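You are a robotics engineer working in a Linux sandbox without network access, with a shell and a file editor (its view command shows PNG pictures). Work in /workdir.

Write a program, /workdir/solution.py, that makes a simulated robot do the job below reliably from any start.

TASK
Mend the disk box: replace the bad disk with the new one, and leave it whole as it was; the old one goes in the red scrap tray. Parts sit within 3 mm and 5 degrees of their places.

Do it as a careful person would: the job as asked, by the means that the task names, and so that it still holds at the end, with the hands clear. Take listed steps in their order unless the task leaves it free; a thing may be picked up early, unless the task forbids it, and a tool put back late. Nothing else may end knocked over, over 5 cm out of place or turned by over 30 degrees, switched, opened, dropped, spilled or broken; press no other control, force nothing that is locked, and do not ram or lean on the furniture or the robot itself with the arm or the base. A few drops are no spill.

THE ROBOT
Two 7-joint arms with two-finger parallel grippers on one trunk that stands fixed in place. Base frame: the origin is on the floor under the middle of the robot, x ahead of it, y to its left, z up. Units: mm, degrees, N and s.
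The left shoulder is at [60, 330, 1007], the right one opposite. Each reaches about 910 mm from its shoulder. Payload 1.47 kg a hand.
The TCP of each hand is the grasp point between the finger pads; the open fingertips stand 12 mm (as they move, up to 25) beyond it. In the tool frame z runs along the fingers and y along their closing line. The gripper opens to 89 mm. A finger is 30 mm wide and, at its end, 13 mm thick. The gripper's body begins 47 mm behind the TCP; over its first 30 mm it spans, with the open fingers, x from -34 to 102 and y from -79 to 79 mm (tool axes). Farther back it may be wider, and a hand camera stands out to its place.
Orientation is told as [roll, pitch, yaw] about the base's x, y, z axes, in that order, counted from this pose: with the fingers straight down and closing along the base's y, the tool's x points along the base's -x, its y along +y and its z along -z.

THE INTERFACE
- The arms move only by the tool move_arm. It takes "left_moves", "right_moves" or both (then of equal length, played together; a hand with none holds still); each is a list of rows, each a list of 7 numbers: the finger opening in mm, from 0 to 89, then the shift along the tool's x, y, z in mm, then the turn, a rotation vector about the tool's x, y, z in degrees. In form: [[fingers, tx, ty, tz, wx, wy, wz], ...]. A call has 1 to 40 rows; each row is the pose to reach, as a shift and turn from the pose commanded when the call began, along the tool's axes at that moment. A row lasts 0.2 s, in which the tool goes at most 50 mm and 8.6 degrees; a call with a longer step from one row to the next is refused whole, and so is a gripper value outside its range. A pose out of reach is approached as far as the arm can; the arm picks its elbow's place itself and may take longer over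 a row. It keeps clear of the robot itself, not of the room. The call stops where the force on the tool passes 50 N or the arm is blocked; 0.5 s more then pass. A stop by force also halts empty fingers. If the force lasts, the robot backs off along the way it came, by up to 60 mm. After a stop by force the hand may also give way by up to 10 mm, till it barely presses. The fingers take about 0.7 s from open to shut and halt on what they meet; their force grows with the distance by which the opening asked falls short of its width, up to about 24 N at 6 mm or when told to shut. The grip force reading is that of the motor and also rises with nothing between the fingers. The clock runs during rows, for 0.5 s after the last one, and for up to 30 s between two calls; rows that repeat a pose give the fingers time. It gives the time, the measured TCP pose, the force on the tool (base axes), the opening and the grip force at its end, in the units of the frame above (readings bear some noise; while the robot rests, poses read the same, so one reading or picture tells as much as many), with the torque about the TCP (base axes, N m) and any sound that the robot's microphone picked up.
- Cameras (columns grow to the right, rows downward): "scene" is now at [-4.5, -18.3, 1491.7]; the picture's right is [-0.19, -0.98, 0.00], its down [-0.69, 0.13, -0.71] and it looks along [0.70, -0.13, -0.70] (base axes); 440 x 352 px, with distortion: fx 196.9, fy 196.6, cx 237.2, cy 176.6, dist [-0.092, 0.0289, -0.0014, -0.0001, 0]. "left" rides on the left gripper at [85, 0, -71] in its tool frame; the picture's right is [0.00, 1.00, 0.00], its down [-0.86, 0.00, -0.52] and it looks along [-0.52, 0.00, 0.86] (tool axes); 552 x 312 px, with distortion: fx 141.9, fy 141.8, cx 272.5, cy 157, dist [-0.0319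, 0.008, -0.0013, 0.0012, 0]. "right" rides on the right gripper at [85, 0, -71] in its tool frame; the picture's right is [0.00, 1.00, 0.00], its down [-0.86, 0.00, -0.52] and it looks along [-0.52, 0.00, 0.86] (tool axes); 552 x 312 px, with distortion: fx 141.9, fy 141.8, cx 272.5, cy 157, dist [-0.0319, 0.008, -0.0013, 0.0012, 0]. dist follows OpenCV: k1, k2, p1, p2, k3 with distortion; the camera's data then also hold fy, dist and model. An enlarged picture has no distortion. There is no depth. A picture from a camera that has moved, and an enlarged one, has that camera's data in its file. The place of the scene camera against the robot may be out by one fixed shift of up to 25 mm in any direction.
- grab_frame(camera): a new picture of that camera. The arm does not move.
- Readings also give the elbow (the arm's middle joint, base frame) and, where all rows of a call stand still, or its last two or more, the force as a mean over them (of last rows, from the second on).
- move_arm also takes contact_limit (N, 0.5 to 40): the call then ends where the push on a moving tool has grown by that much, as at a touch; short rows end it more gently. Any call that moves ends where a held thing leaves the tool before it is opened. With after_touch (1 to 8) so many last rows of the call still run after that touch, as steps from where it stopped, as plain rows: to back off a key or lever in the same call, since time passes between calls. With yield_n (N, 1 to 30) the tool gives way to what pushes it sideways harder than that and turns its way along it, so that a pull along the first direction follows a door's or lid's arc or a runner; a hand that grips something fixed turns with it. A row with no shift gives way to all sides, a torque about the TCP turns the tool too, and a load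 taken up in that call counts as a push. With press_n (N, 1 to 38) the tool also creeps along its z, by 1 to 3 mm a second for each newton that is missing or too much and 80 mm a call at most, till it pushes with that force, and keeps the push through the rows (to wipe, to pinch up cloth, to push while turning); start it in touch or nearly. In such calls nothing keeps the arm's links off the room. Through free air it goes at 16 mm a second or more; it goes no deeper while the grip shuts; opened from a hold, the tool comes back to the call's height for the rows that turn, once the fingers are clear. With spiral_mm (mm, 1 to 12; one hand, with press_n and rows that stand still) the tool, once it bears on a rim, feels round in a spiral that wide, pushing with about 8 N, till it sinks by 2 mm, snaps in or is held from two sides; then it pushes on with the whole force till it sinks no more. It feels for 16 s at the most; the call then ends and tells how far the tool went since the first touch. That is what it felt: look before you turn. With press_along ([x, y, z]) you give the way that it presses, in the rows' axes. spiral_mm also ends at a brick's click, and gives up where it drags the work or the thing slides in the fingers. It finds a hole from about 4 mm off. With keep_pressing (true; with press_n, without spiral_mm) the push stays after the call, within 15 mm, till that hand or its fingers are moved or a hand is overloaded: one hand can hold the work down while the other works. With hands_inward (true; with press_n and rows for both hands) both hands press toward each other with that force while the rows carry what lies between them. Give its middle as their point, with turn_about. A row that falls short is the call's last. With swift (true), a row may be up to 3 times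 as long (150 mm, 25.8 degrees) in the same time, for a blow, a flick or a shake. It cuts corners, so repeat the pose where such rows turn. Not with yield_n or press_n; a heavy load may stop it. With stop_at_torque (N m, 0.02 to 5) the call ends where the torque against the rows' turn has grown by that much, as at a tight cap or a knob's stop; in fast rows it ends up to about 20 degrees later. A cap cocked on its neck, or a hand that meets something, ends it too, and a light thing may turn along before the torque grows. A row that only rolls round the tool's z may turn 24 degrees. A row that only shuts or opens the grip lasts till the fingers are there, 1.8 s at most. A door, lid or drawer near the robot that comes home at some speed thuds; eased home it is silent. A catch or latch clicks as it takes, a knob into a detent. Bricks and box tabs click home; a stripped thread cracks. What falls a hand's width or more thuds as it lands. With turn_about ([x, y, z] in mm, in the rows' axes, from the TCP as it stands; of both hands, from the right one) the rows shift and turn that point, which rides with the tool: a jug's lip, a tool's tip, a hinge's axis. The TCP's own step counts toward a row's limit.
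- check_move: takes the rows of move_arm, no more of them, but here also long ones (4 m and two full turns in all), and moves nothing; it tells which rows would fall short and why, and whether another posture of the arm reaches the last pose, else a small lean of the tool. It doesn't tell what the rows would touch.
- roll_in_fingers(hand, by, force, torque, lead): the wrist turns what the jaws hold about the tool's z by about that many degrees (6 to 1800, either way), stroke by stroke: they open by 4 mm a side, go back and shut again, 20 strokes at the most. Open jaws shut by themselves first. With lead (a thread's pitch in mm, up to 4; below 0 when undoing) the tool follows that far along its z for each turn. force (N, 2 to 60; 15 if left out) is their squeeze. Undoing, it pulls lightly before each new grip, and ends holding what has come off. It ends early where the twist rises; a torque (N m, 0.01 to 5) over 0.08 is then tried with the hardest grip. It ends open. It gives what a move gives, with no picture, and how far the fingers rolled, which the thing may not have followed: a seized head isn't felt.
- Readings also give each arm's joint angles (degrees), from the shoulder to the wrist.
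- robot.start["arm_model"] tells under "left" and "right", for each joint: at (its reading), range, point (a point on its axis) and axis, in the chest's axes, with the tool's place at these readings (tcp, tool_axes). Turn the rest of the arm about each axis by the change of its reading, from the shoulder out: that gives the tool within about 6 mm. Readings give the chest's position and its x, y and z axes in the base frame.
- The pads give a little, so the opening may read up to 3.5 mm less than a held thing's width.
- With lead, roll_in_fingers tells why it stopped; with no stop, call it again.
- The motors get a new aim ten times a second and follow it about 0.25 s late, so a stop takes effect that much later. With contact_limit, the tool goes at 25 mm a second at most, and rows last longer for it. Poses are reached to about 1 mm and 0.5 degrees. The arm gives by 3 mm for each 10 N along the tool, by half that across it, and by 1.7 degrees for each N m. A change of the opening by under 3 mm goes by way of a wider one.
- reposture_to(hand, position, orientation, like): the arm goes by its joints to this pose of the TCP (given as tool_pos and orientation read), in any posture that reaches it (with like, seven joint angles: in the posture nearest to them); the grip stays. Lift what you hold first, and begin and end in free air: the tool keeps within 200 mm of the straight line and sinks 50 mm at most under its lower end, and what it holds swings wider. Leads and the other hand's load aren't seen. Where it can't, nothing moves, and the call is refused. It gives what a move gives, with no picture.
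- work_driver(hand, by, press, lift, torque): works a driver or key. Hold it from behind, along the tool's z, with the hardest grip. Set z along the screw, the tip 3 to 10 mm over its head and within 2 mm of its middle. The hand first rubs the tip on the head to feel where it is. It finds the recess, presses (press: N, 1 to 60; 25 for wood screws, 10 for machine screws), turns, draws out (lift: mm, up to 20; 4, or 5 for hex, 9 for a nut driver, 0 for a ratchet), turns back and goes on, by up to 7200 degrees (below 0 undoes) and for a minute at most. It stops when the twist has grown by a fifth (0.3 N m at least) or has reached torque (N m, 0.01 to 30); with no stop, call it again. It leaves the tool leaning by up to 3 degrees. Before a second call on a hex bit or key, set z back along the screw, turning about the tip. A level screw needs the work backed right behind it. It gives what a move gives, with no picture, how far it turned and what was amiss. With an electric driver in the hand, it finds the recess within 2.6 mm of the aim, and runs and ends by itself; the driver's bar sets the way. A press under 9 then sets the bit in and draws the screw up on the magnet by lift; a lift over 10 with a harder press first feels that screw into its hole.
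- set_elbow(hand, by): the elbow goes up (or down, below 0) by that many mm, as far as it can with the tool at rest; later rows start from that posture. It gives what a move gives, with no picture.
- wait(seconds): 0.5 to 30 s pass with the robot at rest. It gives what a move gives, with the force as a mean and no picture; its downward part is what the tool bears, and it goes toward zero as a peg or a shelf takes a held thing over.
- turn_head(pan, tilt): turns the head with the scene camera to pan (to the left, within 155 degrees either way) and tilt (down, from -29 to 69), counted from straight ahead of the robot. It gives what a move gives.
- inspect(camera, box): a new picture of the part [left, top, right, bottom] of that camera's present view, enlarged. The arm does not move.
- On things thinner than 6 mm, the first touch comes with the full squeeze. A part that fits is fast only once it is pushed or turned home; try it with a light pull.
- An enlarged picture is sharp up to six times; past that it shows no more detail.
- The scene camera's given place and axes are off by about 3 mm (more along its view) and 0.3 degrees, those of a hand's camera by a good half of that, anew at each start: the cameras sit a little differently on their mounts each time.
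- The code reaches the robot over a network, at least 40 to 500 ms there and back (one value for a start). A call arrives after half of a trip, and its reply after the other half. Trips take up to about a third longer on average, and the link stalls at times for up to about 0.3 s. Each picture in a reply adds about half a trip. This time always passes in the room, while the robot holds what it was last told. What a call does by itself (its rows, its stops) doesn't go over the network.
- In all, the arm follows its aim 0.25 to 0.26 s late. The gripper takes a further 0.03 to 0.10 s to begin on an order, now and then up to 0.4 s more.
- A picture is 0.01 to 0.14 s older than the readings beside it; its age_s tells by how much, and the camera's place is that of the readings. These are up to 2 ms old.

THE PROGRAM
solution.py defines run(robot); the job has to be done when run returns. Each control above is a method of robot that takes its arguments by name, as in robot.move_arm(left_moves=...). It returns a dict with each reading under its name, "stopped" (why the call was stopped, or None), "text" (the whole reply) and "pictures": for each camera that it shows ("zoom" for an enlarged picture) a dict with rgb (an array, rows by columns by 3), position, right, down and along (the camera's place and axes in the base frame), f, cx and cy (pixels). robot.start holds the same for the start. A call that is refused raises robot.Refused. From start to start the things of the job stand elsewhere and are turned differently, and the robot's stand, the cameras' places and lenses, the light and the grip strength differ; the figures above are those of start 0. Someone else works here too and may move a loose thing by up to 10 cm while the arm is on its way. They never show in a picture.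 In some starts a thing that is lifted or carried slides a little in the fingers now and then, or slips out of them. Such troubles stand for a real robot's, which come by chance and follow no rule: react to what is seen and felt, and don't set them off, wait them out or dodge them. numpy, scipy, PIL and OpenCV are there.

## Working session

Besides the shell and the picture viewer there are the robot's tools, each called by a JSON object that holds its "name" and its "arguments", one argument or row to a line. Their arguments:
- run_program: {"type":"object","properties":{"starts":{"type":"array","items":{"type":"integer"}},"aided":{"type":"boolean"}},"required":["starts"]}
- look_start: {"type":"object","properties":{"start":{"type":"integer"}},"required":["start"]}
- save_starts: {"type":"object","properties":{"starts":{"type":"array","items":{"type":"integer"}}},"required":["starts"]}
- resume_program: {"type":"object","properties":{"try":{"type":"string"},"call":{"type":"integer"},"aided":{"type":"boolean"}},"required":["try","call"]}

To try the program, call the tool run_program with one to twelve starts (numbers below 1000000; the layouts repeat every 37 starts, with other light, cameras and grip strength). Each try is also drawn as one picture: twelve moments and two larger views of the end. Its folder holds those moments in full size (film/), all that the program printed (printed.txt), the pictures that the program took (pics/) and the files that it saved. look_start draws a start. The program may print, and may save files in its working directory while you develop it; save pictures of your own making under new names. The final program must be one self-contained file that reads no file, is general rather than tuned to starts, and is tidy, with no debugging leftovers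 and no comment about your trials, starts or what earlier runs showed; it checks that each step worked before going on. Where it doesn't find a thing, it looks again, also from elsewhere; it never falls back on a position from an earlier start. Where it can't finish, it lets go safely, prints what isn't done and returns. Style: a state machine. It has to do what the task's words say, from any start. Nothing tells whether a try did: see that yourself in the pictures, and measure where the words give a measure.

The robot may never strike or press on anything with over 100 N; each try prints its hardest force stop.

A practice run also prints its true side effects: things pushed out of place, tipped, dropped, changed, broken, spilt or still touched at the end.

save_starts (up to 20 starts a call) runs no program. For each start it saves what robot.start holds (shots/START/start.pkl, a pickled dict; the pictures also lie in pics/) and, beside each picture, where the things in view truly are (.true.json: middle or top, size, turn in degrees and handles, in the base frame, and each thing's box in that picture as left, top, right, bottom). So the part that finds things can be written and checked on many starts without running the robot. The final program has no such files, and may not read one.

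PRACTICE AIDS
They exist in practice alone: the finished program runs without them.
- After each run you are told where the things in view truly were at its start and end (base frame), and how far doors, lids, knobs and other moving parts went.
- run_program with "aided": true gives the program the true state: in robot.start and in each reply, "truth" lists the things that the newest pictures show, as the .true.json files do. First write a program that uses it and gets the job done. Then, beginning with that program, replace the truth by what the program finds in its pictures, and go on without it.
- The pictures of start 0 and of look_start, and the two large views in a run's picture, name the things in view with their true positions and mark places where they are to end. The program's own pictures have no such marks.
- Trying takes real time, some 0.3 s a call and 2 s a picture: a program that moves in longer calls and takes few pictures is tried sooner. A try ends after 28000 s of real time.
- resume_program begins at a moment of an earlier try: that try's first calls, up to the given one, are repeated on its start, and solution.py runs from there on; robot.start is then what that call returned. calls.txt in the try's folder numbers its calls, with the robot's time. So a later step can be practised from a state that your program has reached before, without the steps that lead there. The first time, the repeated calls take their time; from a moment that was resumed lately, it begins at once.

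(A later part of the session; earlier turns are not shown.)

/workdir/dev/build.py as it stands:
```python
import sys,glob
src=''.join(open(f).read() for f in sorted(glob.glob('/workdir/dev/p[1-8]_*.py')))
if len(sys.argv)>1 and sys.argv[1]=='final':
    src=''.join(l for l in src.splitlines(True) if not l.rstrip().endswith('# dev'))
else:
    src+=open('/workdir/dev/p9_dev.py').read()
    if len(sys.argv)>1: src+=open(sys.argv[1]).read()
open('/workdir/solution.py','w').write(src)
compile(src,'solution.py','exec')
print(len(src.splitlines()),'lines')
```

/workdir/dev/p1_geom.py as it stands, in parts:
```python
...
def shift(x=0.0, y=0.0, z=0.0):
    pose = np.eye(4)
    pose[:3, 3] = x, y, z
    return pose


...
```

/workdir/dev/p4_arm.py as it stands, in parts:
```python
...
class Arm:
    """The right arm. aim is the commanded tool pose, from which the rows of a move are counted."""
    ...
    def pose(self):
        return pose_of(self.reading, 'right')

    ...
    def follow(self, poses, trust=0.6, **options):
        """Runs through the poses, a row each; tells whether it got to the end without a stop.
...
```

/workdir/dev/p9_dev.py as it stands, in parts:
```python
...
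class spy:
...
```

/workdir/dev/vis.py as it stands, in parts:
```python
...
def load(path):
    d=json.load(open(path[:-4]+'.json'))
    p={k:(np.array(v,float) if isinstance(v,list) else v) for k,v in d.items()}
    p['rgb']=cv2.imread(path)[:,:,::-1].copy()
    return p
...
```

```bash
cd /workdir; for s in 74 81 83; do echo "=========== $s"; awk '/== state fit_new_disk/{f=1} f' runs/015_start$s/log.txt | grep -E "== state|stopped|TRUE disk box \[|heard|hold " | cut -c1-230 | head -24; done; echo; awk '/== state fit_new_disk/{f=1} f' runs/015_start82/log.txt | cut -c1-200 | sed -n '45,100p'
```

```text
=========== 74
    == state fit_new_disk
    hold new disk [ 0.8  0.4 -0.4  0.   0.   0.1] 0.94 0.94 0.94
    hold new disk [-3.   0.5 11.8 -0.  -2.6  0.1] 0.43 0.00 0.43
    hold new disk [-2.7  0.6 11.9 -0.  -2.6  0.1] 0.44 0.00 0.44
101 t182 move_arm n38 cl5 [669.7, -205.3, 996.8] [-0.3, -20.2, 0.1] F[0.1, 0.7, -0.8] w0.1 j[0, 15, 13, 100, -11, 46, -160] heard: thud | stopped in row 12 (right hand): the held thing left the tool; the commanded pose is now the 
    == state fit_new_disk
119 t206 move_arm n3  [668.6, -204.4, 902.8] [0.4, -20.0, -0.4] F[-1.1, -1.5, 0.4] w20.0 j[-2, 21, 15, 107, -17, 33, -155] heard: snap
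    hold new disk [-0.5  0.6  0.   0.4 -0.   0. ] 0.94 0.94 0.93
121 t208 move_arm n4 cl25 [668.2, -204.5, 911.3] [0.4, -20.0, -0.4] F[0.6, -1.1, -3.7] w20.0 j[-2, 20, 16, 107, -16, 34, -155] heard: pop
    hold new disk [-0.4  0.4  0.1  0.4 -0.1  0.1] 0.94 0.94 0.94
124 t214 move_arm n14  [692.7, -266.5, 1030.2] [0.3, -19.9, 0.1] F[-0.3, 0.3, -3.4] w20.0 j[-8, 16, 17, 92, -9, 51, -168] heard: pop
        TRUE disk box [680.0, -205.0, 806.0] yaw -89.0 tilt 0
    hold new disk [-1.2  0.4  3.1  0.4  3.9  0.1] 0.94 0.39 0.94
129 t221 move_arm n38 cl5 [666.3, -204.6, 1018.5] [0.3, -24.0, -0.3] F[-0.7, 0.3, -2.0] w20.0 j[-4, 11, 18, 103, -13, 43, -158] stopped in row 7 (right hand): the force on the tool changed by as much as was asked; the commanded po
    == state fit_new_disk
=========== 81
    == state fit_new_disk
    hold new disk [0.9 0.  0.5 0.1 0.1 0. ] 0.94 0.94 0.94
    hold new disk [ 0.5 -0.2  0.3  0.1  0.1  0. ] 0.94 0.94 0.94
    hold new disk [ 0.8 -0.3  1.   0.1  0.2 -0. ] 0.94 0.94 0.94
 99 t188 move_arm n38 cl5 [668.4, -205.2, 957.5] [0.1, -19.9, -0.1] F[0.6, 0.1, -4.0] w20.3 j[0, 17, 14, 104, -13, 40, -158] stopped in row 25 (right hand): the force on the tool changed by as much as was asked; the commanded pose
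    == state fit_new_disk
    hold new disk [-1.1 -0.3  0.   0.2  0.4 -0.1] 0.94 0.94 0.94
    hold new disk [-1.5 -0.  -0.3  0.2  0.2 -0.1] 0.94 0.94 0.94
        TRUE disk box [682.0, -211.0, 806.0] yaw -89.0 tilt 0
122 t224 move_arm n8  [667.5, -205.3, 1030.0] [-0.5, -20.5, 0.4] F[0.4, -2.7, -4.6] w19.8 j[-4, 13, 19, 97, -12, 50, -160] heard: pop
    hold new disk [-2.   0.1  2.2  0.2  4.8 -0.1] 0.94 0.36 0.94
        TRUE disk box [682.0, -211.0, 806.0] yaw -90.0 tilt 0
        TRUE disk box [681.0, -211.0, 806.0] yaw -90.0 tilt 0
128 t230 move_arm n38 cl5 [665.5, -204.5, 1016.7] [0.0, -25.1, 0.0] F[-0.1, -2.8, -3.2] w19.8 j[-5, 11, 19, 104, -14, 41, -157] stopped in row 6 (right hand): the force on the tool changed by as much as was asked; the commanded po
    == state fit_new_disk
131 t235 move_arm n7  [667.6, -204.5, 977.3] [0.5, -21.1, -0.3] F[1.0, -0.6, 0.8] w37.6 j[-4, 15, 19, 103, -14, 41, -157] stops so far: 1, the hardest at 50 N | stopped in row 7 (right hand): the force on the tool passed its limit
    == state fit_new_disk
=========== 83
    == state fit_new_disk
    hold new disk [ 0.8  0.2 -0.2 -0.1  0.1  0.1] 0.94 0.94 0.94
    hold new disk [ 0.8  0.4 -0.2 -0.   0.1  0.2] 0.94 0.94 0.94
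    hold new disk [ 0.8  0.3 -0.5 -0.   0.1  0.3] 0.94 0.94 0.94
110 t206 move_arm n38 cl5 [670.7, -254.1, 930.0] [-0.1, -20.3, -0.2] F[-0.6, 0.3, 0.1] w0.0 j[-16, 18, 26, 108, -18, 35, -159] stopped in row 34 (right hand): the held thing left the tool; the commanded pose is now the measured on
    == state fit_new_disk
126 t230 move_arm n3  [669.6, -254.6, 902.9] [-0.2, -19.9, -0.5] F[-0.3, 0.4, 0.6] w20.1 j[-16, 21, 26, 109, -21, 33, -156] heard: snap
    hold new disk [ 0.6  0.3  0.9 -0.1 -0.1  0.4] 0.94 0.94 0.94
128 t231 move_arm n4 cl25 [669.3, -255.0, 912.1] [-0.1, -19.8, 0.0] F[-0.4, 0.9, -4.1] w20.1 j[-17, 20, 27, 109, -20, 34, -158] heard: pop
    hold new disk [ 0.8  0.4  0.6 -0.  -0.3  0.5] 0.94 0.94 0.94
        TRUE disk box [679.0, -263.0, 806.0] yaw -90.0 tilt 0
132 t239 move_arm n8  [669.9, -255.5, 1031.3] [-0.7, -19.9, 0.4] F[0.9, -1.8, -3.9] w20.1 j[-19, 13, 30, 97, -13, 51, -164] heard: pop
    hold new disk [0.1 0.7 4.3 0.  5.  0.7] 0.94 0.35 0.94
136 t244 move_arm n38 cl5 [667.8, -255.3, 1019.3] [-0.2, -25.2, 0.5] F[1.1, -2.3, -2.9] w20.1 j[-20, 10, 30, 106, -13, 40, -164] stopped in row 6 (right hand): the force on the tool changed by as much as was asked; the commanded p
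    == state fit_new_disk

        TRUE new disk [700.0, -265.0, 953.0] yaw -90.0 tilt 0
107 t209 move_arm n8  [669.7, -204.8, 1028.0] [0.2, -20.1, -0.1] F[0.2, 0.0, -3.4] w20.1 j[-1, 14, 15, 96, -10, 50, -161] 
        TRUE new disk [674.0, -205.0, 953.0] yaw -90.0 tilt 0
108 t210 move_arm n3  [670.6, -204.6, 1023.9] [0.2, -20.1, -0.2] F[0.2, 0.6, -3.9] w20.1 j[-1, 14, 15, 96, -10, 50, -160] 
        TRUE new disk [675.0, -205.0, 949.0] yaw -90.0 tilt 0
109 t0 inspect
    hold new disk [ 1.   0.5 -1.1  0.1  0.3 -0. ] 0.94 0.94 0.94
110 t212 move_arm n3  [670.7, -204.8, 1025.5] [0.1, -20.5, -0.1] F[0.2, 0.7, -4.1] w20.1 j[-1, 14, 15, 97, -11, 49, -160] 
        TRUE new disk [675.0, -205.0, 950.0] yaw -90.0 tilt 0
111 t213 move_arm n2  [670.0, -204.3, 1024.5] [0.1, -20.6, -0.1] F[0.2, -0.4, -3.8] w20.1 j[-1, 13, 15, 97, -11, 49, -160] 
        TRUE new disk [675.0, -205.0, 949.0] yaw -90.0 tilt 0
112 t222 move_arm n38 cl5 [670.1, -204.8, 911.5] [0.1, -20.4, -0.1] F[0.1, -0.6, -3.2] w20.1 j[0, 20, 14, 107, -16, 33, -156] 
        TRUE new disk [675.0, -205.0, 836.0] yaw -90.0 tilt 0
113 t0 inspect
    hold new disk [ 0.9  0.3 -0.8  0.1  0.6 -0. ] 0.94 0.94 0.94
114 t225 move_arm n12 cl8 [671.2, -204.7, 901.7] [0.1, -20.3, -0.1] F[-1.3, -0.4, 2.4] w20.1 j[0, 21, 13, 107, -16, 32, -155] 
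        TRUE new disk [675.0, -205.0, 826.0] yaw -90.0 tilt 0
115 t226 move_arm n2  [670.5, -204.4, 900.9] [0.0, -20.3, -0.1] F[-1.7, -0.7, 4.1] w20.1 j[0, 21, 13, 107, -17, 32, -155] 
        TRUE new disk [675.0, -204.0, 826.0] yaw -90.0 tilt 0
116 t228 move_arm n2  [670.5, -204.4, 900.9] [0.0, -20.3, -0.1] F[-2.6, -0.1, 6.0] w20.1 j[0, 21, 13, 107, -17, 32, -155] 
117 t229 move_arm n2  [670.5, -204.4, 900.9] [0.0, -20.3, -0.1] F[-3.5, -1.5, 8.7] w20.1 j[0, 21, 13, 107, -17, 32, -155] 
118 t230 move_arm n2  [670.5, -204.4, 900.9] [0.0, -20.4, -0.1] F[-4.4, -1.7, 9.5] w20.1 j[0, 21, 13, 107, -17, 32, -155] 
119 t231 move_arm n2  [670.5, -204.4, 900.9] [0.0, -20.4, -0.1] F[-4.8, -1.7, 11.0] w20.1 j[0, 21, 13, 107, -17, 32, -155] 
120 t232 move_arm n2  [670.5, -204.4, 900.8] [0.0, -20.5, -0.1] F[-6.9, -1.6, 12.3] w20.1 j[0, 21, 13, 107, -17, 32, -155] 
121 t233 move_arm n2  [670.5, -204.4, 900.8] [0.0, -20.6, -0.1] F[-7.8, -2.2, 12.8] w20.1 j[0, 21, 13, 107, -17, 32, -155] 
122 t234 move_arm n2  [670.5, -204.4, 900.8] [0.0, -20.7, -0.1] F[-7.8, -2.8, 14.5] w20.1 j[0, 21, 13, 108, -17, 31, -155] 
123 t235 move_arm n2  [670.5, -204.4, 900.7] [0.0, -20.8, -0.1] F[-9.7, -2.9, 16.8] w20.1 j[0, 21, 13, 108, -17, 31, -154] 
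124 t236 move_arm n2  [670.6, -204.3, 900.7] [0.0, -20.9, -0.1] F[-9.4, -2.8, 17.2] w20.1 j[0, 21, 13, 108, -17, 31, -154] 
125 t238 move_arm n2  [670.6, -204.3, 900.6] [0.0, -20.9, -0.1] F[-11.2, -2.9, 18.9] w20.1 j[0, 21, 13, 108, -17, 31, -154] 
126 t239 move_arm n2  [670.6, -204.3, 900.6] [0.0, -21.0, -0.1] F[-11.6, -2.2, 20.1] w20.1 j[0, 21, 13, 108, -17, 31, -154] 
127 t240 move_arm n2  [670.6, -204.3, 900.5] [0.0, -21.2, -0.1] F[-13.6, -2.9, 21.4] w20.1 j[0, 21, 13, 108, -17, 31, -154] 
128 t241 move_arm n2  [671.1, -204.2, 899.9] [0.0, -21.4, -0.1] F[-13.3, -3.5, 23.6] w20.1 j[0, 21, 13, 108, -18, 30, -154] 
    pushed new disk [ 0.6  0.1 -0.8 -0.1 -0.8 -0.1] 
129 t244 move_arm n3  [671.0, -204.2, 899.8] [0.0, -21.4, -0.1] F[0.0, 0.0, 0.7] w37.6 j[0, 21, 13, 108, -18, 30, -154] 
130 t246 move_arm n7  [670.3, -204.7, 927.1] [-0.3, -20.7, 0.0] F[0.3, -0.3, -0.4] w37.6 j[0, 19, 14, 106, -16, 35, -156] 
131 t247 move_arm n3  [669.4, -204.2, 941.3] [-0.1, -19.7, 0.4] F[-0.2, 0.0, -0.1] w37.6 j[-1, 18, 15, 104, -14, 38, -158] 
132 t0 inspect
    measure new disk [  0.1 -23.8 160.4   0.1   0.5  -0. ] 0.94 [  1.3 -23.8 159.4   0.    0.   -0.1] 0.94
    == state fit_bar
133 t249 move_arm n4  [669.2, -203.5, 970.6] [-0.1, -19.7, 0.4] F[0.2, -0.3, 0.2] w37.6 j[-2, 16, 16, 102, -13, 43, -159] 
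134 t254 move_arm n22  [526.4, -178.6, 972.5] [0.0, 0.0, -90.0] F[0.9, -0.1, 0.9] w44.6 j[6, 3, 11, 111, 0, 64, -71] 
135 t257 move_arm n7  [525.5, -177.8, 842.1] [-0.1, 0.0, -90.4] F[0.1, -0.9, 0.2] w44.6 j[7, 13, 11, 122, -3, 44, -68] 
136 t0 inspect
    measure clamp bar [-150.1    0.5   47.     0.2   -0.1   -0.2] 0.96 [-150.1    0.8   47.6    0.     0.    -0.2] 0.96
137 t258 move_arm n3  [525.2, -179.3, 837.6] [-0.1, 0.0, -90.4] F[0.6, 0.9, 0.1] w44.6 j[7, 14, 11, 122, -3, 43, -68] 
138 t261 move_arm n10 cl5 [525.1, -179.6, 800.0] [-0.1, 0.0, -90.4] F[0.5, -0.5, 0.0] w44.6 j[7, 18, 10, 123, -5, 38, -67] 
139 t0 inspect
    measure clamp bar [-150.4    0.6   46.6    0.4   -0.1   -0.1] 0.96 [-150.3    0.9   47.6    0.     0.    -0. ] 0.91
140 t264 move_arm n3  [525.0, -179.7, 799.8] [-0.1, 0.0, -89.9] F[0.5, -0.7, 0.3] w21.8 j[7, 18, 10, 123, -5, 38, -68] 
141 t0 inspect
    hold clamp bar [ 0.3  0.3  1.1 -0.1  0.2  0.2] 0.92 0.92 0.95
142 t266 move_arm n4 cl25 [524.7, -180.5, 810.6] [-0.1, 0.0, -89.9] F[0.4, 0.5, -0.8] w21.8 j[7, 17, 11, 123, -5, 39, -68] 
        TRUE orange clamp bar [525.0, -180.0, 775.0] yaw -90.0 tilt 0
143 t269 move_arm n11  [525.4, -179.5, 943.1] [-0.1, -0.5, -89.9] F[0.9, 0.0, -0.6] w21.8 j[6, 5, 12, 114, -1, 60, -70] 
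        TRUE orange clamp bar [525.0, -180.0, 907.0] yaw -90.0 tilt 1
144 t0 inspect
```

```bash
cd /workdir; awk '/== state fit_new_disk/{f=1} f' runs/015_start77/log.txt | cut -c1-330 | sed -n '90,140p'; cat runs/015_start77/printed.txt | tail -20
```

```text
128 t219 move_arm n3  [666.5, -204.3, 1016.8] [-0.5, -24.8, 0.3] F[-0.1, -0.2, -1.8] w49.5 j[-3, 11, 17, 104, -14, 41, -158] 
        TRUE new disk [676.0, -207.0, 938.0] yaw -90.0 tilt 0
129 t220 move_arm n5  [666.3, -204.4, 1068.0] [-0.4, -24.9, 0.3] F[-0.3, -0.1, -0.4] w49.5 j[-3, 9, 18, 97, -12, 49, -160] 
    == state fit_new_disk
130 t222 move_arm n7  [668.1, -202.2, 976.6] [-0.1, -20.7, -0.3] F[-13.2, -3.3, 35.7] w37.6 j[-3, 16, 17, 102, -14, 42, -157] 
        TRUE new disk [677.0, -206.0, 939.0] yaw -90.0 tilt 1
131 t225 move_arm n3  [668.4, -202.4, 976.2] [-0.2, -20.0, -0.2] F[-0.3, 0.0, 0.1] w49.5 j[-3, 16, 18, 102, -14, 43, -157] 
        TRUE new disk [677.0, -207.0, 939.0] yaw -90.0 tilt 0
132 t226 move_arm n5  [667.6, -204.8, 996.9] [0.0, -20.0, -0.3] F[-0.3, -0.2, 0.5] w49.5 j[-3, 15, 18, 100, -13, 46, -158] 

During handling of the above exception, another exception occurred:

Traceback (most recent call last):
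  File "solution.py", line 973, in run
    Job(robot).run()
    ~~~~~~~~~~~~~~^^
  File "solution.py", line 620, in run
    self.let_go()
    ~~~~~~~~~~~^^
  File "solution.py", line 968, in let_go
    self.arm.glide(within_reach(shift(z=50) @ self.arm.aim))
    ~~~~~~~~~~~~~~^^^^^^^^^^^^^^^^^^^^^^^^^^^^^^^^^^^^^^^^^^
  File "solution.py", line 518, in glide
    raise Trouble('the arm fell short of its aim')
<run_path>.Trouble: the arm fell short of its aim
```

```bash
cd /workdir; ls runs | tr '\n' ' '; echo; ls runs/015_start74; awk '/== state fit_new_disk/{f=1} f' runs/015_start74/log.txt | cut -c1-170 | sed -n '15,40p'; for r in 011 012 014 015; do python3 dev/sum.py $r 2>/dev/null | grep -B1 SLIP | grep -E "SLIP" | cut -c1-170; done
```

```text
002_start1 003_start0 004_start0 005_start0 006_start0 007_start0 008_start0 009_start0 009_start1 009_start10 009_start11 009_start2 009_start3 009_start4 009_start5 009_start6 009_start7 009_start8 009_start9 010_start0 011_start1 012_start0 012_start10 012_start11 012_start2 012_start3 012_start4 012_start5 012_start6 012_start7 012_start8 012_start9 013_start1 014_start37 014_start38 014_start39 014_start40 014_start41 014_start42 014_start43 014_start44 014_start45 014_start46 014_start47 014_start48 015_start74 015_start75 015_start76 015_start77 015_start78 015_start79 015_start80 015_start81 015_start82 015_start83 015_start84 015_start85 
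calls.txt
film
film.png
kept.pkl
log.txt
pics
printed.txt
solution.py
 90 t164 move_arm n3  [719.8, -314.9, 895.6] [0.0, -20.1, -0.2] F[-0.6, 0.0, 0.1] w19.8 j[-6, 27, 9, 98, -8, 33, -173] 
        TRUE new disk [725.0, -315.0, 819.0] yaw -90.0 tilt 0
 91 t0 inspect
    hold new disk [ 0.8  0.4 -0.4  0.   0.   0.1] 0.94 0.94 0.94
 92 t166 move_arm n4 cl25 [721.3, -314.2, 907.4] [0.0, -20.2, -0.2] F[-0.8, -0.4, 4.3] w19.8 j[-6, 27, 9, 97, -8, 35, -173] 
 93 t169 move_arm n7  [721.0, -313.7, 945.6] [0.1, -19.8, -0.2] F[-1.1, 0.6, -4.4] w19.8 j[-7, 24, 10, 94, -7, 41, -173] 
        TRUE new disk [725.0, -314.0, 857.0] yaw -90.0 tilt 0
 94 t0 inspect
    hold new disk [-3.   0.5 11.8 -0.  -2.6  0.1] 0.43 0.00 0.43
 95 t173 move_arm n14  [693.4, -265.3, 1030.6] [0.0, -19.9, -0.1] F[0.0, 0.0, -4.0] w19.8 j[-4, 16, 12, 92, -7, 51, -169] 
        TRUE new disk [697.0, -266.0, 942.0] yaw -90.0 tilt 0
 96 t175 move_arm n8  [668.0, -202.5, 1029.0] [0.0, -19.9, -0.1] F[0.5, -1.2, -3.9] w19.8 j[0, 13, 14, 96, -10, 51, -161] 
        TRUE new disk [672.0, -203.0, 940.0] yaw -90.0 tilt 0
 97 t176 move_arm n3  [669.5, -205.0, 1027.2] [0.0, -19.9, -0.2] F[-0.1, 0.4, -4.2] w19.8 j[0, 14, 14, 96, -10, 51, -161] 
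        TRUE new disk [673.0, -205.0, 938.0] yaw -90.0 tilt 0
 98 t0 inspect
    hold new disk [-2.7  0.6 11.9 -0.  -2.6  0.1] 0.44 0.00 0.44
 99 t178 move_arm n3  [670.8, -205.2, 1026.5] [0.0, -19.9, -0.2] F[-0.1, 0.5, -3.6] w19.8 j[0, 14, 14, 96, -10, 51, -161] 
        TRUE new disk [675.0, -205.0, 938.0] yaw -90.0 tilt 0
100 t178 move_arm n2  [669.8, -204.8, 1026.2] [-0.1, -20.3, -0.1] F[0.7, -0.2, -4.3] w19.8 j[0, 13, 13, 96, -10, 50, -161] 
        TRUE new disk [675.0, -205.0, 937.0] yaw -90.0 tilt 1
101 t182 move_arm n38 cl5 [669.7, -205.3, 996.8] [-0.3, -20.2, 0.1] F[0.1, 0.7, -0.8] w0.1 j[0, 15, 13, 100, -11, 46, -160] heard: thud | stopped in row 12 (right hand): 
        TRUE new disk [675.0, -204.0, 825.0] yaw -90.0 tilt 0
102 t183 move_arm n3  [669.7, -205.3, 996.9] [-0.3, -20.2, 0.1] F[-0.7, -0.3, 1.4] w50.3 j[0, 15, 13, 100, -11, 46, -160] 
103 t185 move_arm n5  [671.0, -205.5, 1047.7] [-0.3, -20.2, 0.1] F[0.4, 0.1, -0.2] w50.3 j[0, 13, 14, 93, -10, 53, -161] 
    == state fit_new_disk
       SLIP fit_new_disk call 84 tcp [717.7, -315.2, 1032.0] -> new disk [736.0, -427.0, 750.0] yaw 109.0 tilt 90
       SLIP take_off_lid call 20 tcp [667.3, -181.0, 996.5] -> disk box lid [675.0, -180.0, 898.0] yaw -90.0 tilt 0
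       SLIP fit_new_disk call 98 tcp [720.7, -315.5, 993.6] -> new disk [724.0, -315.0, 818.0] yaw -90.0 tilt 0
       SLIP fit_lid call 153 tcp [570.6, -330.0, 968.8] -> disk box lid [566.0, -330.0, 778.0] yaw -90.0 tilt 0
       SLIP scrap_bad_disk call 62 tcp [671.8, -254.3, 975.7] -> bad disk [675.0, -254.0, 825.0] yaw -90.0 tilt 0
       SLIP scrap_bad_disk call 76 tcp [671.2, -253.2, 1041.2] -> bad disk [675.0, -255.0, 827.0] yaw -90.0 tilt 0
       SLIP take_off_lid call 20 tcp [674.7, -230.9, 960.4] -> 
       SLIP fit_new_disk call 101 tcp [669.7, -205.3, 996.8] -> new disk [675.0, -204.0, 825.0] yaw -90.0 tilt 0
       SLIP fit_new_disk call 91 tcp [721.3, -315.5, 946.0] -> new disk [725.0, -315.0, 818.0] yaw -90.0 tilt 0
       SLIP fit_lid call 169 tcp [570.8, -329.5, 983.4] -> disk box lid [570.0, -332.0, 778.0] yaw -90.0 tilt 0
       SLIP scrap_bad_disk call 62 tcp [672.1, -254.6, 1007.5] -> bad disk [675.0, -254.0, 825.0] yaw -90.0 tilt 0
       SLIP fit_new_disk call 110 tcp [670.7, -254.1, 930.0] -> new disk [674.0, -255.0, 825.0] yaw -91.0 tilt 0
```

```bash
cd /workdir; cat dev/vis.py dev/mont.py dev/kin.py; ls shots | head -30; python3 -c "
import json
t=json.load(open('/workdir/shots/0/pics/000_scene.true.json')) if __import__('os').path.exists('/workdir/shots/0/pics/000_scene.true.json') else None
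print(t)
" | cut -c1-3500
```

```text
import json,glob,time
for f in ('p1_geom','p2_vision','p3_models'): exec(open('/workdir/dev/%s.py'%f).read())
np.set_printoptions(suppress=True,precision=2,linewidth=170)
def load(path):
    d=json.load(open(path[:-4]+'.json'))
    p={k:(np.array(v,float) if isinstance(v,list) else v) for k,v in d.items()}
    p['rgb']=cv2.imread(path)[:,:,::-1].copy()
    return p
def draw(view,shape,pose,screens=(),s=2,crop=True):
    im=np.clip(view.rgb,0,255).astype(np.uint8)
    im=cv2.resize(im,None,fx=s,fy=s,interpolation=cv2.INTER_CUBIC)
    o=shape.outline(pose,view,screens)
    m=match_edges(shape,pose,view,0.8,screens)
    for u,v in view.project(apply(pose,o.points)): cv2.circle(im,(int(round((u+.5)*s-.5)),int(round((v+.5)*s-.5))),1,(255,0,255),-1)
    if m:
        for (u,v),e in zip(view.project(apply(pose,m.points)),misfit(m,pose)):
            if abs(e)<2.5: cv2.circle(im,(int(round((u+.5)*s-.5)),int(round((v+.5)*s-.5))),1,(0,255,255) if abs(e)<1 else (255,255,0),-1)
    return im
def save(ims,out='/workdir/pics/m.png',cols=3):
    h=max(i.shape[0] for i in ims);w=max(i.shape[1] for i in ims)
    W=np.zeros((h*((len(ims)+cols-1)//cols),w*cols,3),np.uint8)
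    for k,i in enumerate(ims): W[k//cols*h:k//cols*h+i.shape[0],k%cols*w:k%cols*w+i.shape[1]]=i
    cv2.imwrite(out,W[:,:,::-1])
BOX={0:(675,-180),1:(725,-230),2:(675,-230),3:(675,-180),4:(675,-180),5:(675,-230),6:(675,-180),7:(675,-180),8:(675,-180),9:(675,-230),10:(675,-280),11:(675,-230)}
import sys
from PIL import Image, ImageDraw
def mont(files,out,cols=2,scale=1.0,label=True):
    ims=[Image.open(f).convert('RGB') for f in files]
    ims=[m.resize((int(m.width*scale),int(m.height*scale)),Image.LANCZOS) for m in ims]
    w=max(m.width for m in ims);h=max(m.height for m in ims)
    rows=(len(ims)+cols-1)//cols
    W=Image.new('RGB',(w*cols,h*rows))
    for i,m in enumerate(ims):
        if label: ImageDraw.Draw(m).text((2,2),'/'.join(files[i].split('/')[-3:]).replace('/pics',''),fill=(255,255,0))
        W.paste(m,((i%cols)*w,(i//cols)*h))
    W.save(out)
if __name__=='__main__':
    mont(sys.argv[4:],sys.argv[1],int(sys.argv[2]),float(sys.argv[3]))
import numpy as np, pickle, sys
sys.path.insert(0,'/workdir/dev')
from lib import *
from scipy.optimize import least_squares
def fk(m,q):
    R=np.eye(3); t=np.zeros(3)
    pts=[]
    for a,p,d in zip(m['axis'],m['point'],np.array(q)-m['at']):
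        a=np.array(a);p=np.array(p)
        pts.append(R@p+t)
        Q=Rot.from_rotvec(a/np.linalg.norm(a)*np.radians(d)).as_matrix()
        t=t+R@(p-Q@p); R=R@Q
    return R@np.array(m['tcp'])+t+[0,0,1007], R@np.array(m['tool_axes']).T, np.array(pts)+[0,0,1007]
def ik(m,p,R,q0,w=0.01):
    rg=np.array(m['range'])
    def f(q):
        P,Q,_=fk(m,q)
        return np.r_[P-p, 5*Rot.from_matrix(R.T@Q).as_rotvec(degrees=True), w*(q-q0)]
    s=least_squares(f,np.clip(q0,rg[:,0]+1,rg[:,1]-1),bounds=(rg[:,0],rg[:,1]))
    return s.x, np.linalg.norm(s.fun[:6])
if __name__=='__main__':
    st=pickle.load(open('/workdir/shots/0/start.pkl','rb'))
    m=st['arm_model']['right']
    print(fk(m,[77.8, -17.8, -55.4, 124.4, -56.5, 33.0, -121.9])[0])
    np.set_printoptions(suppress=True,precision=1)
    for p in [[675,-180,900],[675,-180,1050],[725,-315,880],[775,-415,880],[775,-415,1060],[665,-22,880],[665,28,880],[500,-300,800],[560,-180,1000],[450,-280,1100]]:
        for yaw in [0,-90,90]:
            q,e=ik(m,np.array(p,float),ori2R([0,0,yaw]),np.array([10,20,0,100,0,80,-170-yaw if yaw<=0 else 100.]))
            print(p,yaw,q,round(e,1),fk(m,q)[2][3])
0
1
10
11
2
3
4
5
6
7
8
9
{'time_s': 0.0, 'things': [{'name': 'new disk', 'centre': [725.0, -315.0, 818.0], 'size': [20.0, 102.0, 147.0], 'yaw': -90.0, 'tilt': 0, 'foot_top_z': [745.0, 892.0], 'box': [261, 144, 273, 175]}, {'name': 'disk box lid', 'centre': [675.0, -180.0, 897.0], 'size': [117.0, 128.0, 76.0], 'yaw': -90.0, 'tilt': 0, 'foot_top_z': [859.0, 935.0], 'box': [228, 146, 259, 177]}, {'name': 'scrap tray', 'top': [665.0, -22.0, 744.0], 'size': [124.0, 174.0], 'yaw': -90.0}, {'name': 'green lead', 'centre': [625.0, 108.0, 743.0], 'corners': [[538.0, 94.0, 742.0], [725.0, 88.0, 747.0], [725.0, 128.0, 747.0], [538.0, 121.0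, 742.0]], 'top_z': 748.0, 'box': [180, 181, 192, 214]}, {'name': 'red scrap tray', 'centre': [665.0, -22.0, 760.0], 'size': [130.0, 180.0, 40.0], 'yaw': -90.0, 'tilt': 0, 'foot_top_z': [740.0, 780.0], 'box': [197, 169, 227, 203]}, {'name': 'yellow lead', 'centre': [625.0, 200.0, 743.0], 'corners': [[542.0, 182.0, 742.0], [725.0, 178.0, 747.0], [725.0, 222.0, 747.0], [542.0, 218.0, 742.0]], 'top_z': 748.0, 'box': [160, 184, 172, 217]}, {'name': 'green plug', 'centre': [748.0, 88.0, 747.0], 'size': [16.0, 15.0, 43.0], 'yaw': -90.0, 'tilt': 90, 'foot_top_z': [740.0, 755.0]}, {'name': 'green plug', 'centre': [748.0, 128.0, 747.0], 'size': [16.0, 15.0, 43.0], 'yaw': -90.0, 'tilt': 90, 'foot_top_z': [740.0, 755.0]}, {'name': 'disk box', 'centre': [675.0, -180.0, 806.0], 'size': [116.0, 129.0, 132.0], 'yaw': -90.0, 'tilt': 0, 'foot_top_z': [740.0, 872.0], 'box': [229, 161, 258, 193]}, {'name': 'yellow plug', 'centre': [748.0, 178.0, 747.0], 'size': [20.0, 15.0, 43.0], 'yaw': -90.0, 'tilt': 90, 'foot_top_z': [740.0, 755.0], 'box': [169, 177, 174, 184]}, {'name': 'purple lead', 'centre': [625.0, 294.0, 743.0], 'corners': [[542.0, 276.0, 742.0], [725.0, 270.0, 747.0], [725.0, 317.0, 747.0], [542.0, 312.0, 742.0]], 'top_z': 748.0, 'box': [138, 186, 155, 220]}, {'name': 'yellow plug', 'centre': [748.0, 222.0, 747.0], 'size': [20.0, 15.0, 43.0], 'yaw': -90.0, 'tilt': 90, 'foot_top_z': [740.0, 755.0], 'box': [161, 178, 166, 185]}]}
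```

```bash
cd /workdir; ls runs/012_start0/pics | tail -12; python3 dev/mont.py pics/m.png 2 1.4 $(ls runs/012_start0/pics/*right.png | tail -3) $(ls runs/012_start0/pics/*right.png | head -2 | tail -1)
```

```text
135_zoom.json
135_zoom.png
139_right.json
139_right.png
144_right.json
144_right.png
146_right.json
146_right.png
150_zoom.json
150_zoom.png
154_right.json
154_right.png
```

View /workdir/pics/m.png

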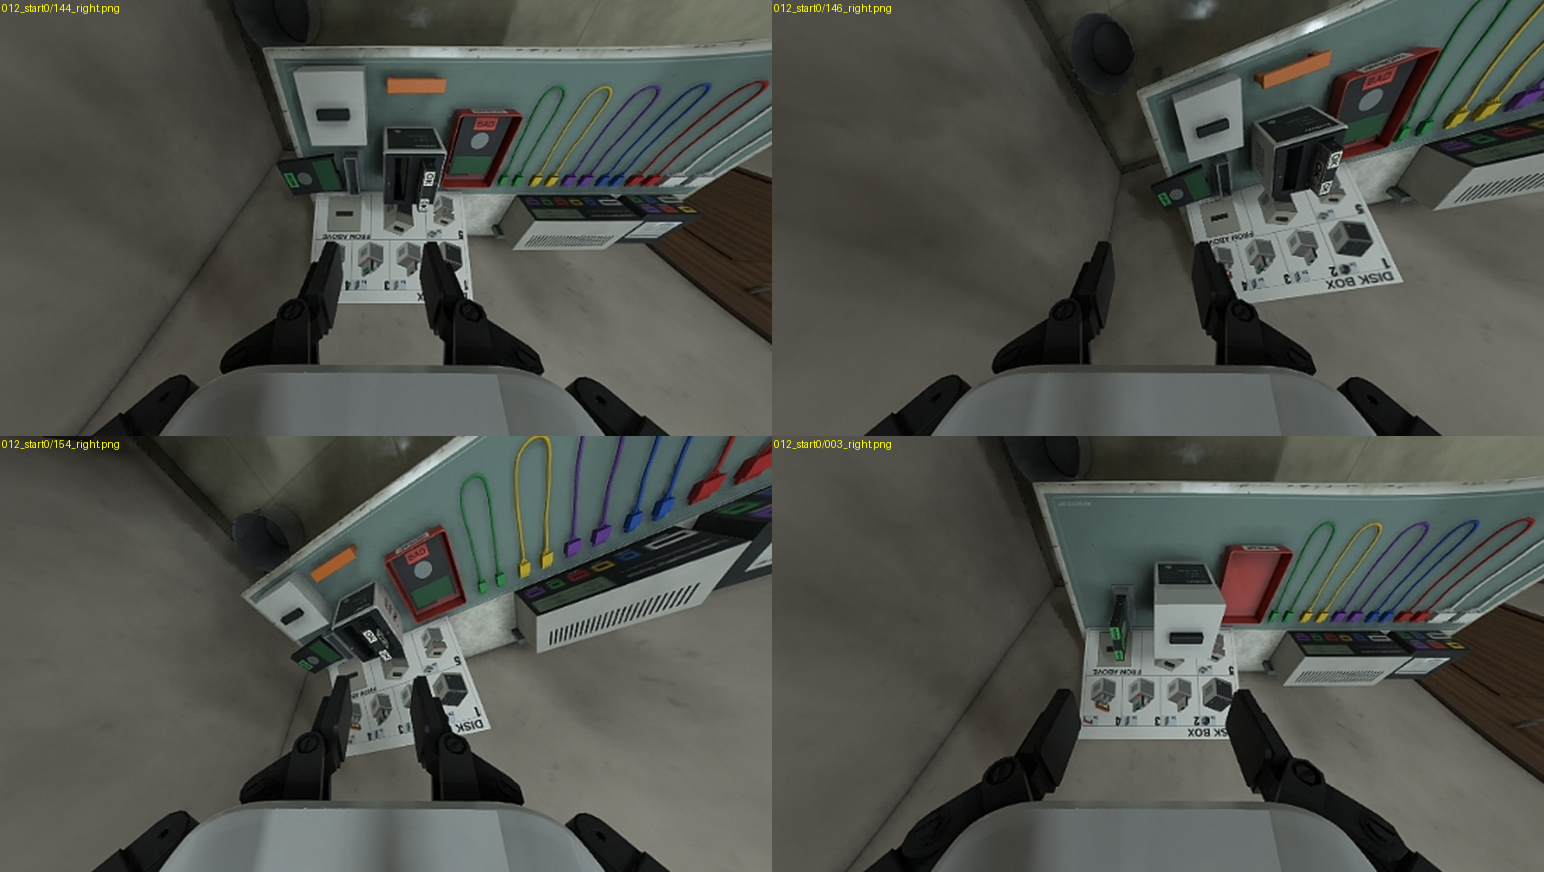

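View /workdir/runs/012_start0/film.png

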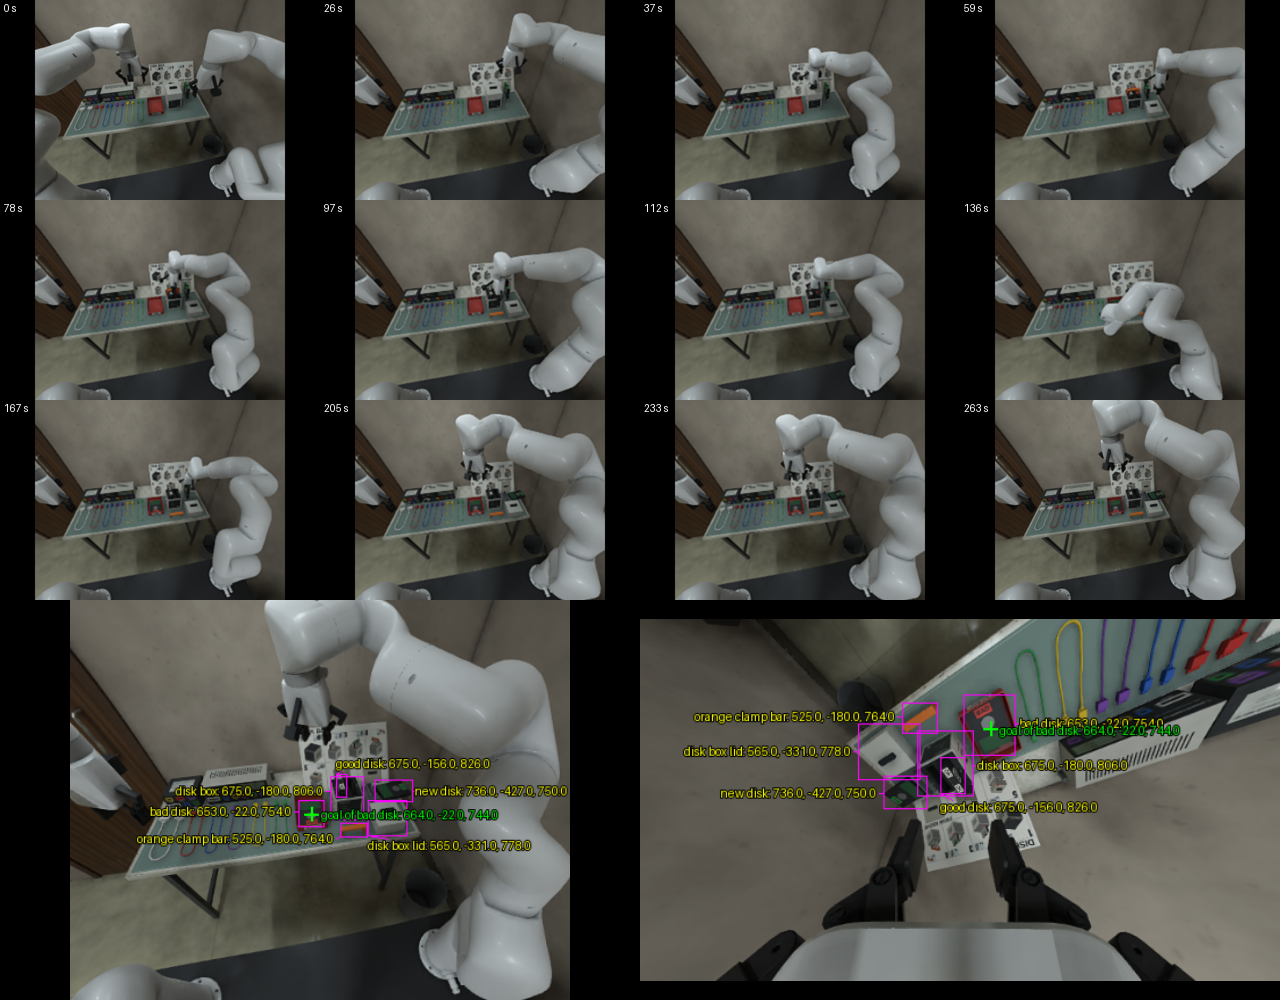

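```bash
cd /workdir; grep -n -B1 "== state fit_new_disk" runs/015_start75/log.txt | head -3; ls runs/015_start75/pics/*zoom.png | tr '\n' ' ' | sed 's/runs\/015_start75\/pics\///g'; grep -E "inspect|== state" runs/015_start75/log.txt | tr '\n' ' ' | sed 's/t0 inspect//g'
```

```text
133- 78 t0 inspect
134:    == state fit_new_disk
006_zoom.png 008_zoom.png 011_zoom.png 017_zoom.png 020_zoom.png 023_zoom.png 028_zoom.png 036_zoom.png 040_zoom.png 046_zoom.png 049_zoom.png 052_zoom.png 056_zoom.png 063_zoom.png 071_zoom.png 074_zoom.png 077_zoom.png 081_zoom.png 099_zoom.png 105_zoom.png 108_zoom.png 110_zoom.png 114_zoom.png 119_zoom.png 123_zoom.png 134_zoom.png 139_zoom.png 142_zoom.png 144_zoom.png 148_zoom.png 151_zoom.png 154_zoom.png 166_zoom.png 170_zoom.png 173_zoom.png 175_zoom.png 179_zoom.png 182_zoom.png 185_zoom.png 199_zoom.png     == state clear_view     == state find_box     == state measure_box   5    7    9      == state take_off_lid  13   16   18   22   28      == state find_bad_disk  31      == state take_off_bar  35   38   40   43   49      == state scrap_bad_disk  55   58   60   63   78      == state fit_new_disk  83   86   88   91   95   98  108      == state fit_bar 112  115  117  120  123  126  137      == state fit_lid 140  143  145  148  151  154  167      == state finish 
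```

```bash
cd /workdir; P=runs/015_start75/pics; python3 dev/mont.py pics/m.png 3 0.8 $P/099_zoom.png $P/105_zoom.png $P/119_zoom.png $P/123_zoom.png $P/040_zoom.png $P/063_zoom.png; python3 -c "
from PIL import Image
print(Image.open('/workdir/pics/m.png').size)"
```

```text
(1323, 504)
```

View /workdir/pics/m.png

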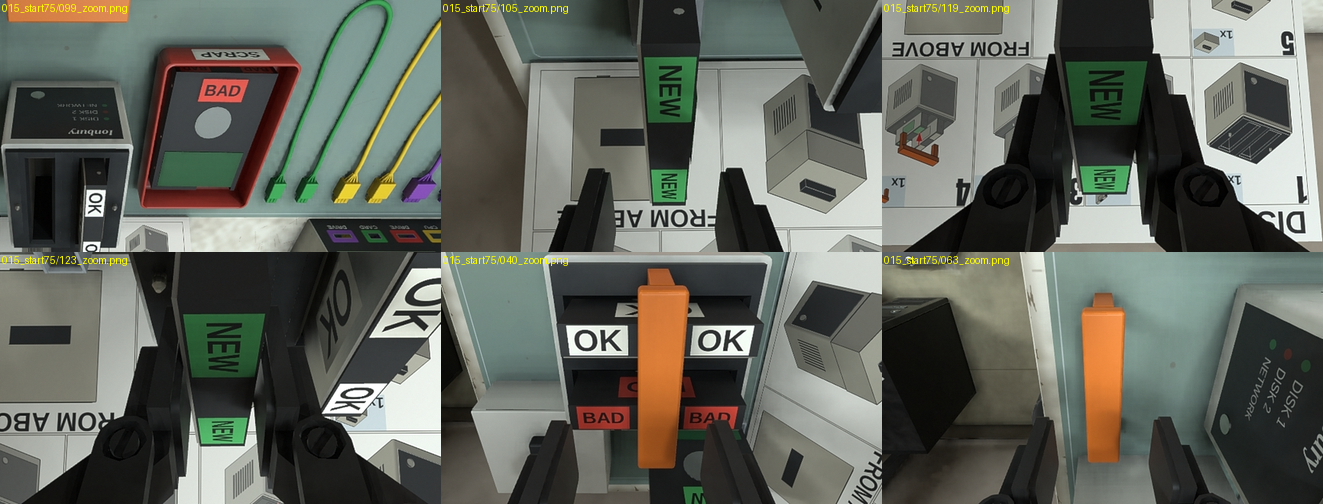

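```bash
cd /workdir; grep -h "inspect.*heard\|grab_frame.*heard" runs/01[245]*/log.txt | head; echo ---; grep -n "heard" runs/015_start82/log.txt | sed 's/move_arm.*heard/ /' | cut -c1-60 | tr '\n' ';'; echo; head -5 runs/015_start82/calls.txt | cut -c1-150; sed -n '112,116p' runs/015_start82/calls.txt | cut -c1-200; python3 - <<'E'
import pickle,numpy as np
np.set_printoptions(suppress=True,precision=1)
st=pickle.load(open('/workdir/shots/0/start.pkl','rb'))
m=st['arm_model']['right']
for k in m: print(k,np.array(m[k]).tolist())
print([k for k in st])
E
grep -rh -A6 "check_move" runs/00[2-8]*/printed.txt | head -30 | cut -c1-250
```

```text
---
34: 20 t44  : pop;74: 42 t89  : pop;106: 62 t128  : pop;254:152 t282  : snap;259:    pushed clamp bar [ 0.  -0.4 -1.3  0.2  0.   0.1] hea;323:196 t352  : snap;325:    pushed lid [ 0.4  0.1  0.1 -0.  -0.3  0. ] heard: sn;
1 3.2 s move_arm
2 5.6 s reposture_to
3 5.8 s grab_frame
4 13.6 s move_arm
5 13.8 s inspect
112 221.6 s move_arm
113 221.9 s inspect
114 225.3 s move_arm
115 226.5 s move_arm
116 227.6 s move_arm
at [74.23, -43.95, -39.23, 119.17, -26.23, 96.81, -139.53]
range [[-175.0, 175.0], [-116.0, 118.0], [-175.0, 175.0], [-3.0, 181.0], [-175.0, 175.0], [-95.0, 178.0], [-175.0, 175.0]]
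point [[60.0, -330.0, 0.0], [60.0, -330.0, 0.0], [4.7, -525.7, 210.9], [44.6, -506.6, 239.2], [319.4, -317.4, 348.8], [319.4, -317.4, 348.8], [377.3, -268.1, 251.8]]
axis [[0.0, 0.0, 1.0], [-0.9624, 0.2717, 0.0], [-0.1886, -0.668, 0.7199], [-0.6218, 0.6486, 0.4389], [0.7557, 0.6441, 0.1187], [-0.6487, 0.761, 0.0], [0.0, 0.0001, -1.0]]
slides [False, False, False, False, False, False, False]
tcp [377.3, -268.0, 102.0]
tool_axes [[-1.0, 0.0004, 0.0], [0.0004, 1.0, 0.0001], [0.0, 0.0001, -1.0]]
['stopped', 'text', 'time_s', 'left_tool_pos', 'left_orientation', 'left_wrist_force', 'left_torque', 'left_width', 'left_gripper_force', 'left_joint angles', 'left_elbow', 'right_tool_pos', 'right_orientation', 'right_wrist_force', 'right_torque', 'right_width', 'right_gripper_force', 'right_joint angles', 'right_elbow', 'chest position', 'chest axes', 'head pan, tilt', 'pictures', 'arm_model']
```

```bash
cd /workdir; cat runs/013_start1/log.txt | cut -c1-120 | grep -v TRUE | tail -75 | sed 's/move_arm//; s/j\[.*\]//' | head -75
```

```text
  1 t316  n10  [724.1, -228.3, 947.1] [0.1, -0.2, -90.1] F[2.8, -0.2, -1.3] w18.0 
  2 t318  n4  [724.4, -229.1, 946.0] [0.0, 0.1, -90.1] F[0.6, 0.6, 2.3] w18.0  
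  3 t320  n4  [724.5, -229.1, 945.9] [0.0, 0.0, -90.1] F[0.3, 1.3, 5.4] w18.0  
  4 t321  n4  [725.7, -229.0, 945.5] [-0.3, -0.1, -90.1] F[-1.5, 0.2, 10.6] w18.0 
  5 t323  n4  [725.1, -228.9, 944.6] [-0.2, -0.1, -90.0] F[-4.0, 0.0, 16.6] w18.0 
  6 t324  n4  [725.0, -228.8, 944.6] [0.1, -0.3, -90.0] F[-6.9, -1.3, 24.1] w18.0 
  7 t326  n4  [725.0, -228.7, 943.9] [0.2, -0.2, -89.9] F[-9.2, -1.9, 33.6] w18.0 
  8 t328  n4  [725.2, -228.7, 943.9] [0.0, -0.1, -90.0] F[-16.0, -4.3, 44.9] w18.0 j[0, 47, 15, 53, -11, 80, -76
  9 t329  n4  [725.2, -228.7, 943.9] [0.0, -0.1, -90.0] F[-3.0, 0.2, 4.9] w18.0  s
 10 t330  n4  [725.3, -228.7, 943.9] [0.0, -0.1, -90.0] F[-9.4, -1.3, 18.8] w18.0 
 11 t332  n4  [725.3, -228.7, 943.9] [0.0, -0.1, -90.0] F[-14.5, -2.0, 33.2] w18.0 j[0, 46, 15, 53, -11, 80, -76
 12 t333  n4  [725.5, -228.7, 943.8] [0.0, -0.1, -90.0] F[-16.5, -2.1, 34.0] w18.0 j[0, 47, 15, 53, -11, 80, -76
 13 t335  n4  [725.5, -228.7, 943.8] [0.0, -0.1, -90.0] F[-11.2, -1.0, 29.4] w18.0 j[0, 47, 15, 53, -11, 80, -76
 14 t337  n4  [725.5, -229.0, 943.5] [0.0, -0.1, -90.0] F[-10.9, -2.9, 27.3] w18.0 j[0, 47, 15, 53, -11, 80, -76
 15 t338  n4  [725.6, -228.9, 943.5] [-0.3, -0.2, -90.1] F[-9.9, -2.0, 21.4] w18.0 j[1, 47, 15, 52, -11, 81, -76
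 16 t340  n4  [725.7, -228.9, 943.6] [-0.4, -0.2, -90.1] F[-7.6, -0.7, 14.9] w18.0 j[1, 47, 15, 52, -11, 81, -76
 17 t341  n4  [725.7, -228.9, 943.6] [-0.4, -0.3, -90.0] F[-0.5, -0.1, 6.1] w18.0 
 18 t343  n4  [725.8, -228.9, 943.7] [-0.7, -0.4, -90.0] F[1.9, -0.6, -3.5] w18.0 
 19 t345  n4  [723.3, -228.2, 955.2] [-1.0, -0.4, -90.0] F[0.5, 0.5, -0.9] w18.0  
 20 t346  n4  [725.8, -228.1, 953.7] [-0.2, -0.2, -90.0] F[0.3, -0.7, -1.2] w18.0 
```

```bash
cd /workdir/dev; cat > x_pull.py <<'E'


def run(robot):
    robot = spy(robot)
    arm = Arm(robot)
    arm.opening = 0.0
    arm.follow([arm.aim] * 2, trust=1)
    for i in range(30):
        f = arm.force - (0, 0, -4.0 - 1.5 * i + 20)
        arm.follow([shift(*np.clip(0.2 * f, -2.5, 2.5)) @ arm.aim] * 3, trust=1)
        if arm.pose[2, 3] > 908: break
    r = robot.check_move(right_moves=[[0, 0, 0, -100, 0, 0, 0], [0, 0, 0, -100, 0, 0, -120], [0, 0, 0, 900, 0, 0, 0]])
    print({k: v for k, v in r.items() if k != 'pictures'})
    r = robot.check_move(right_moves=[[0, 0, 0, -100, 0, 0, 0]])
    print(r['text'])
E
python3 build.py x_pull.py
```

```text
1043 lines
```

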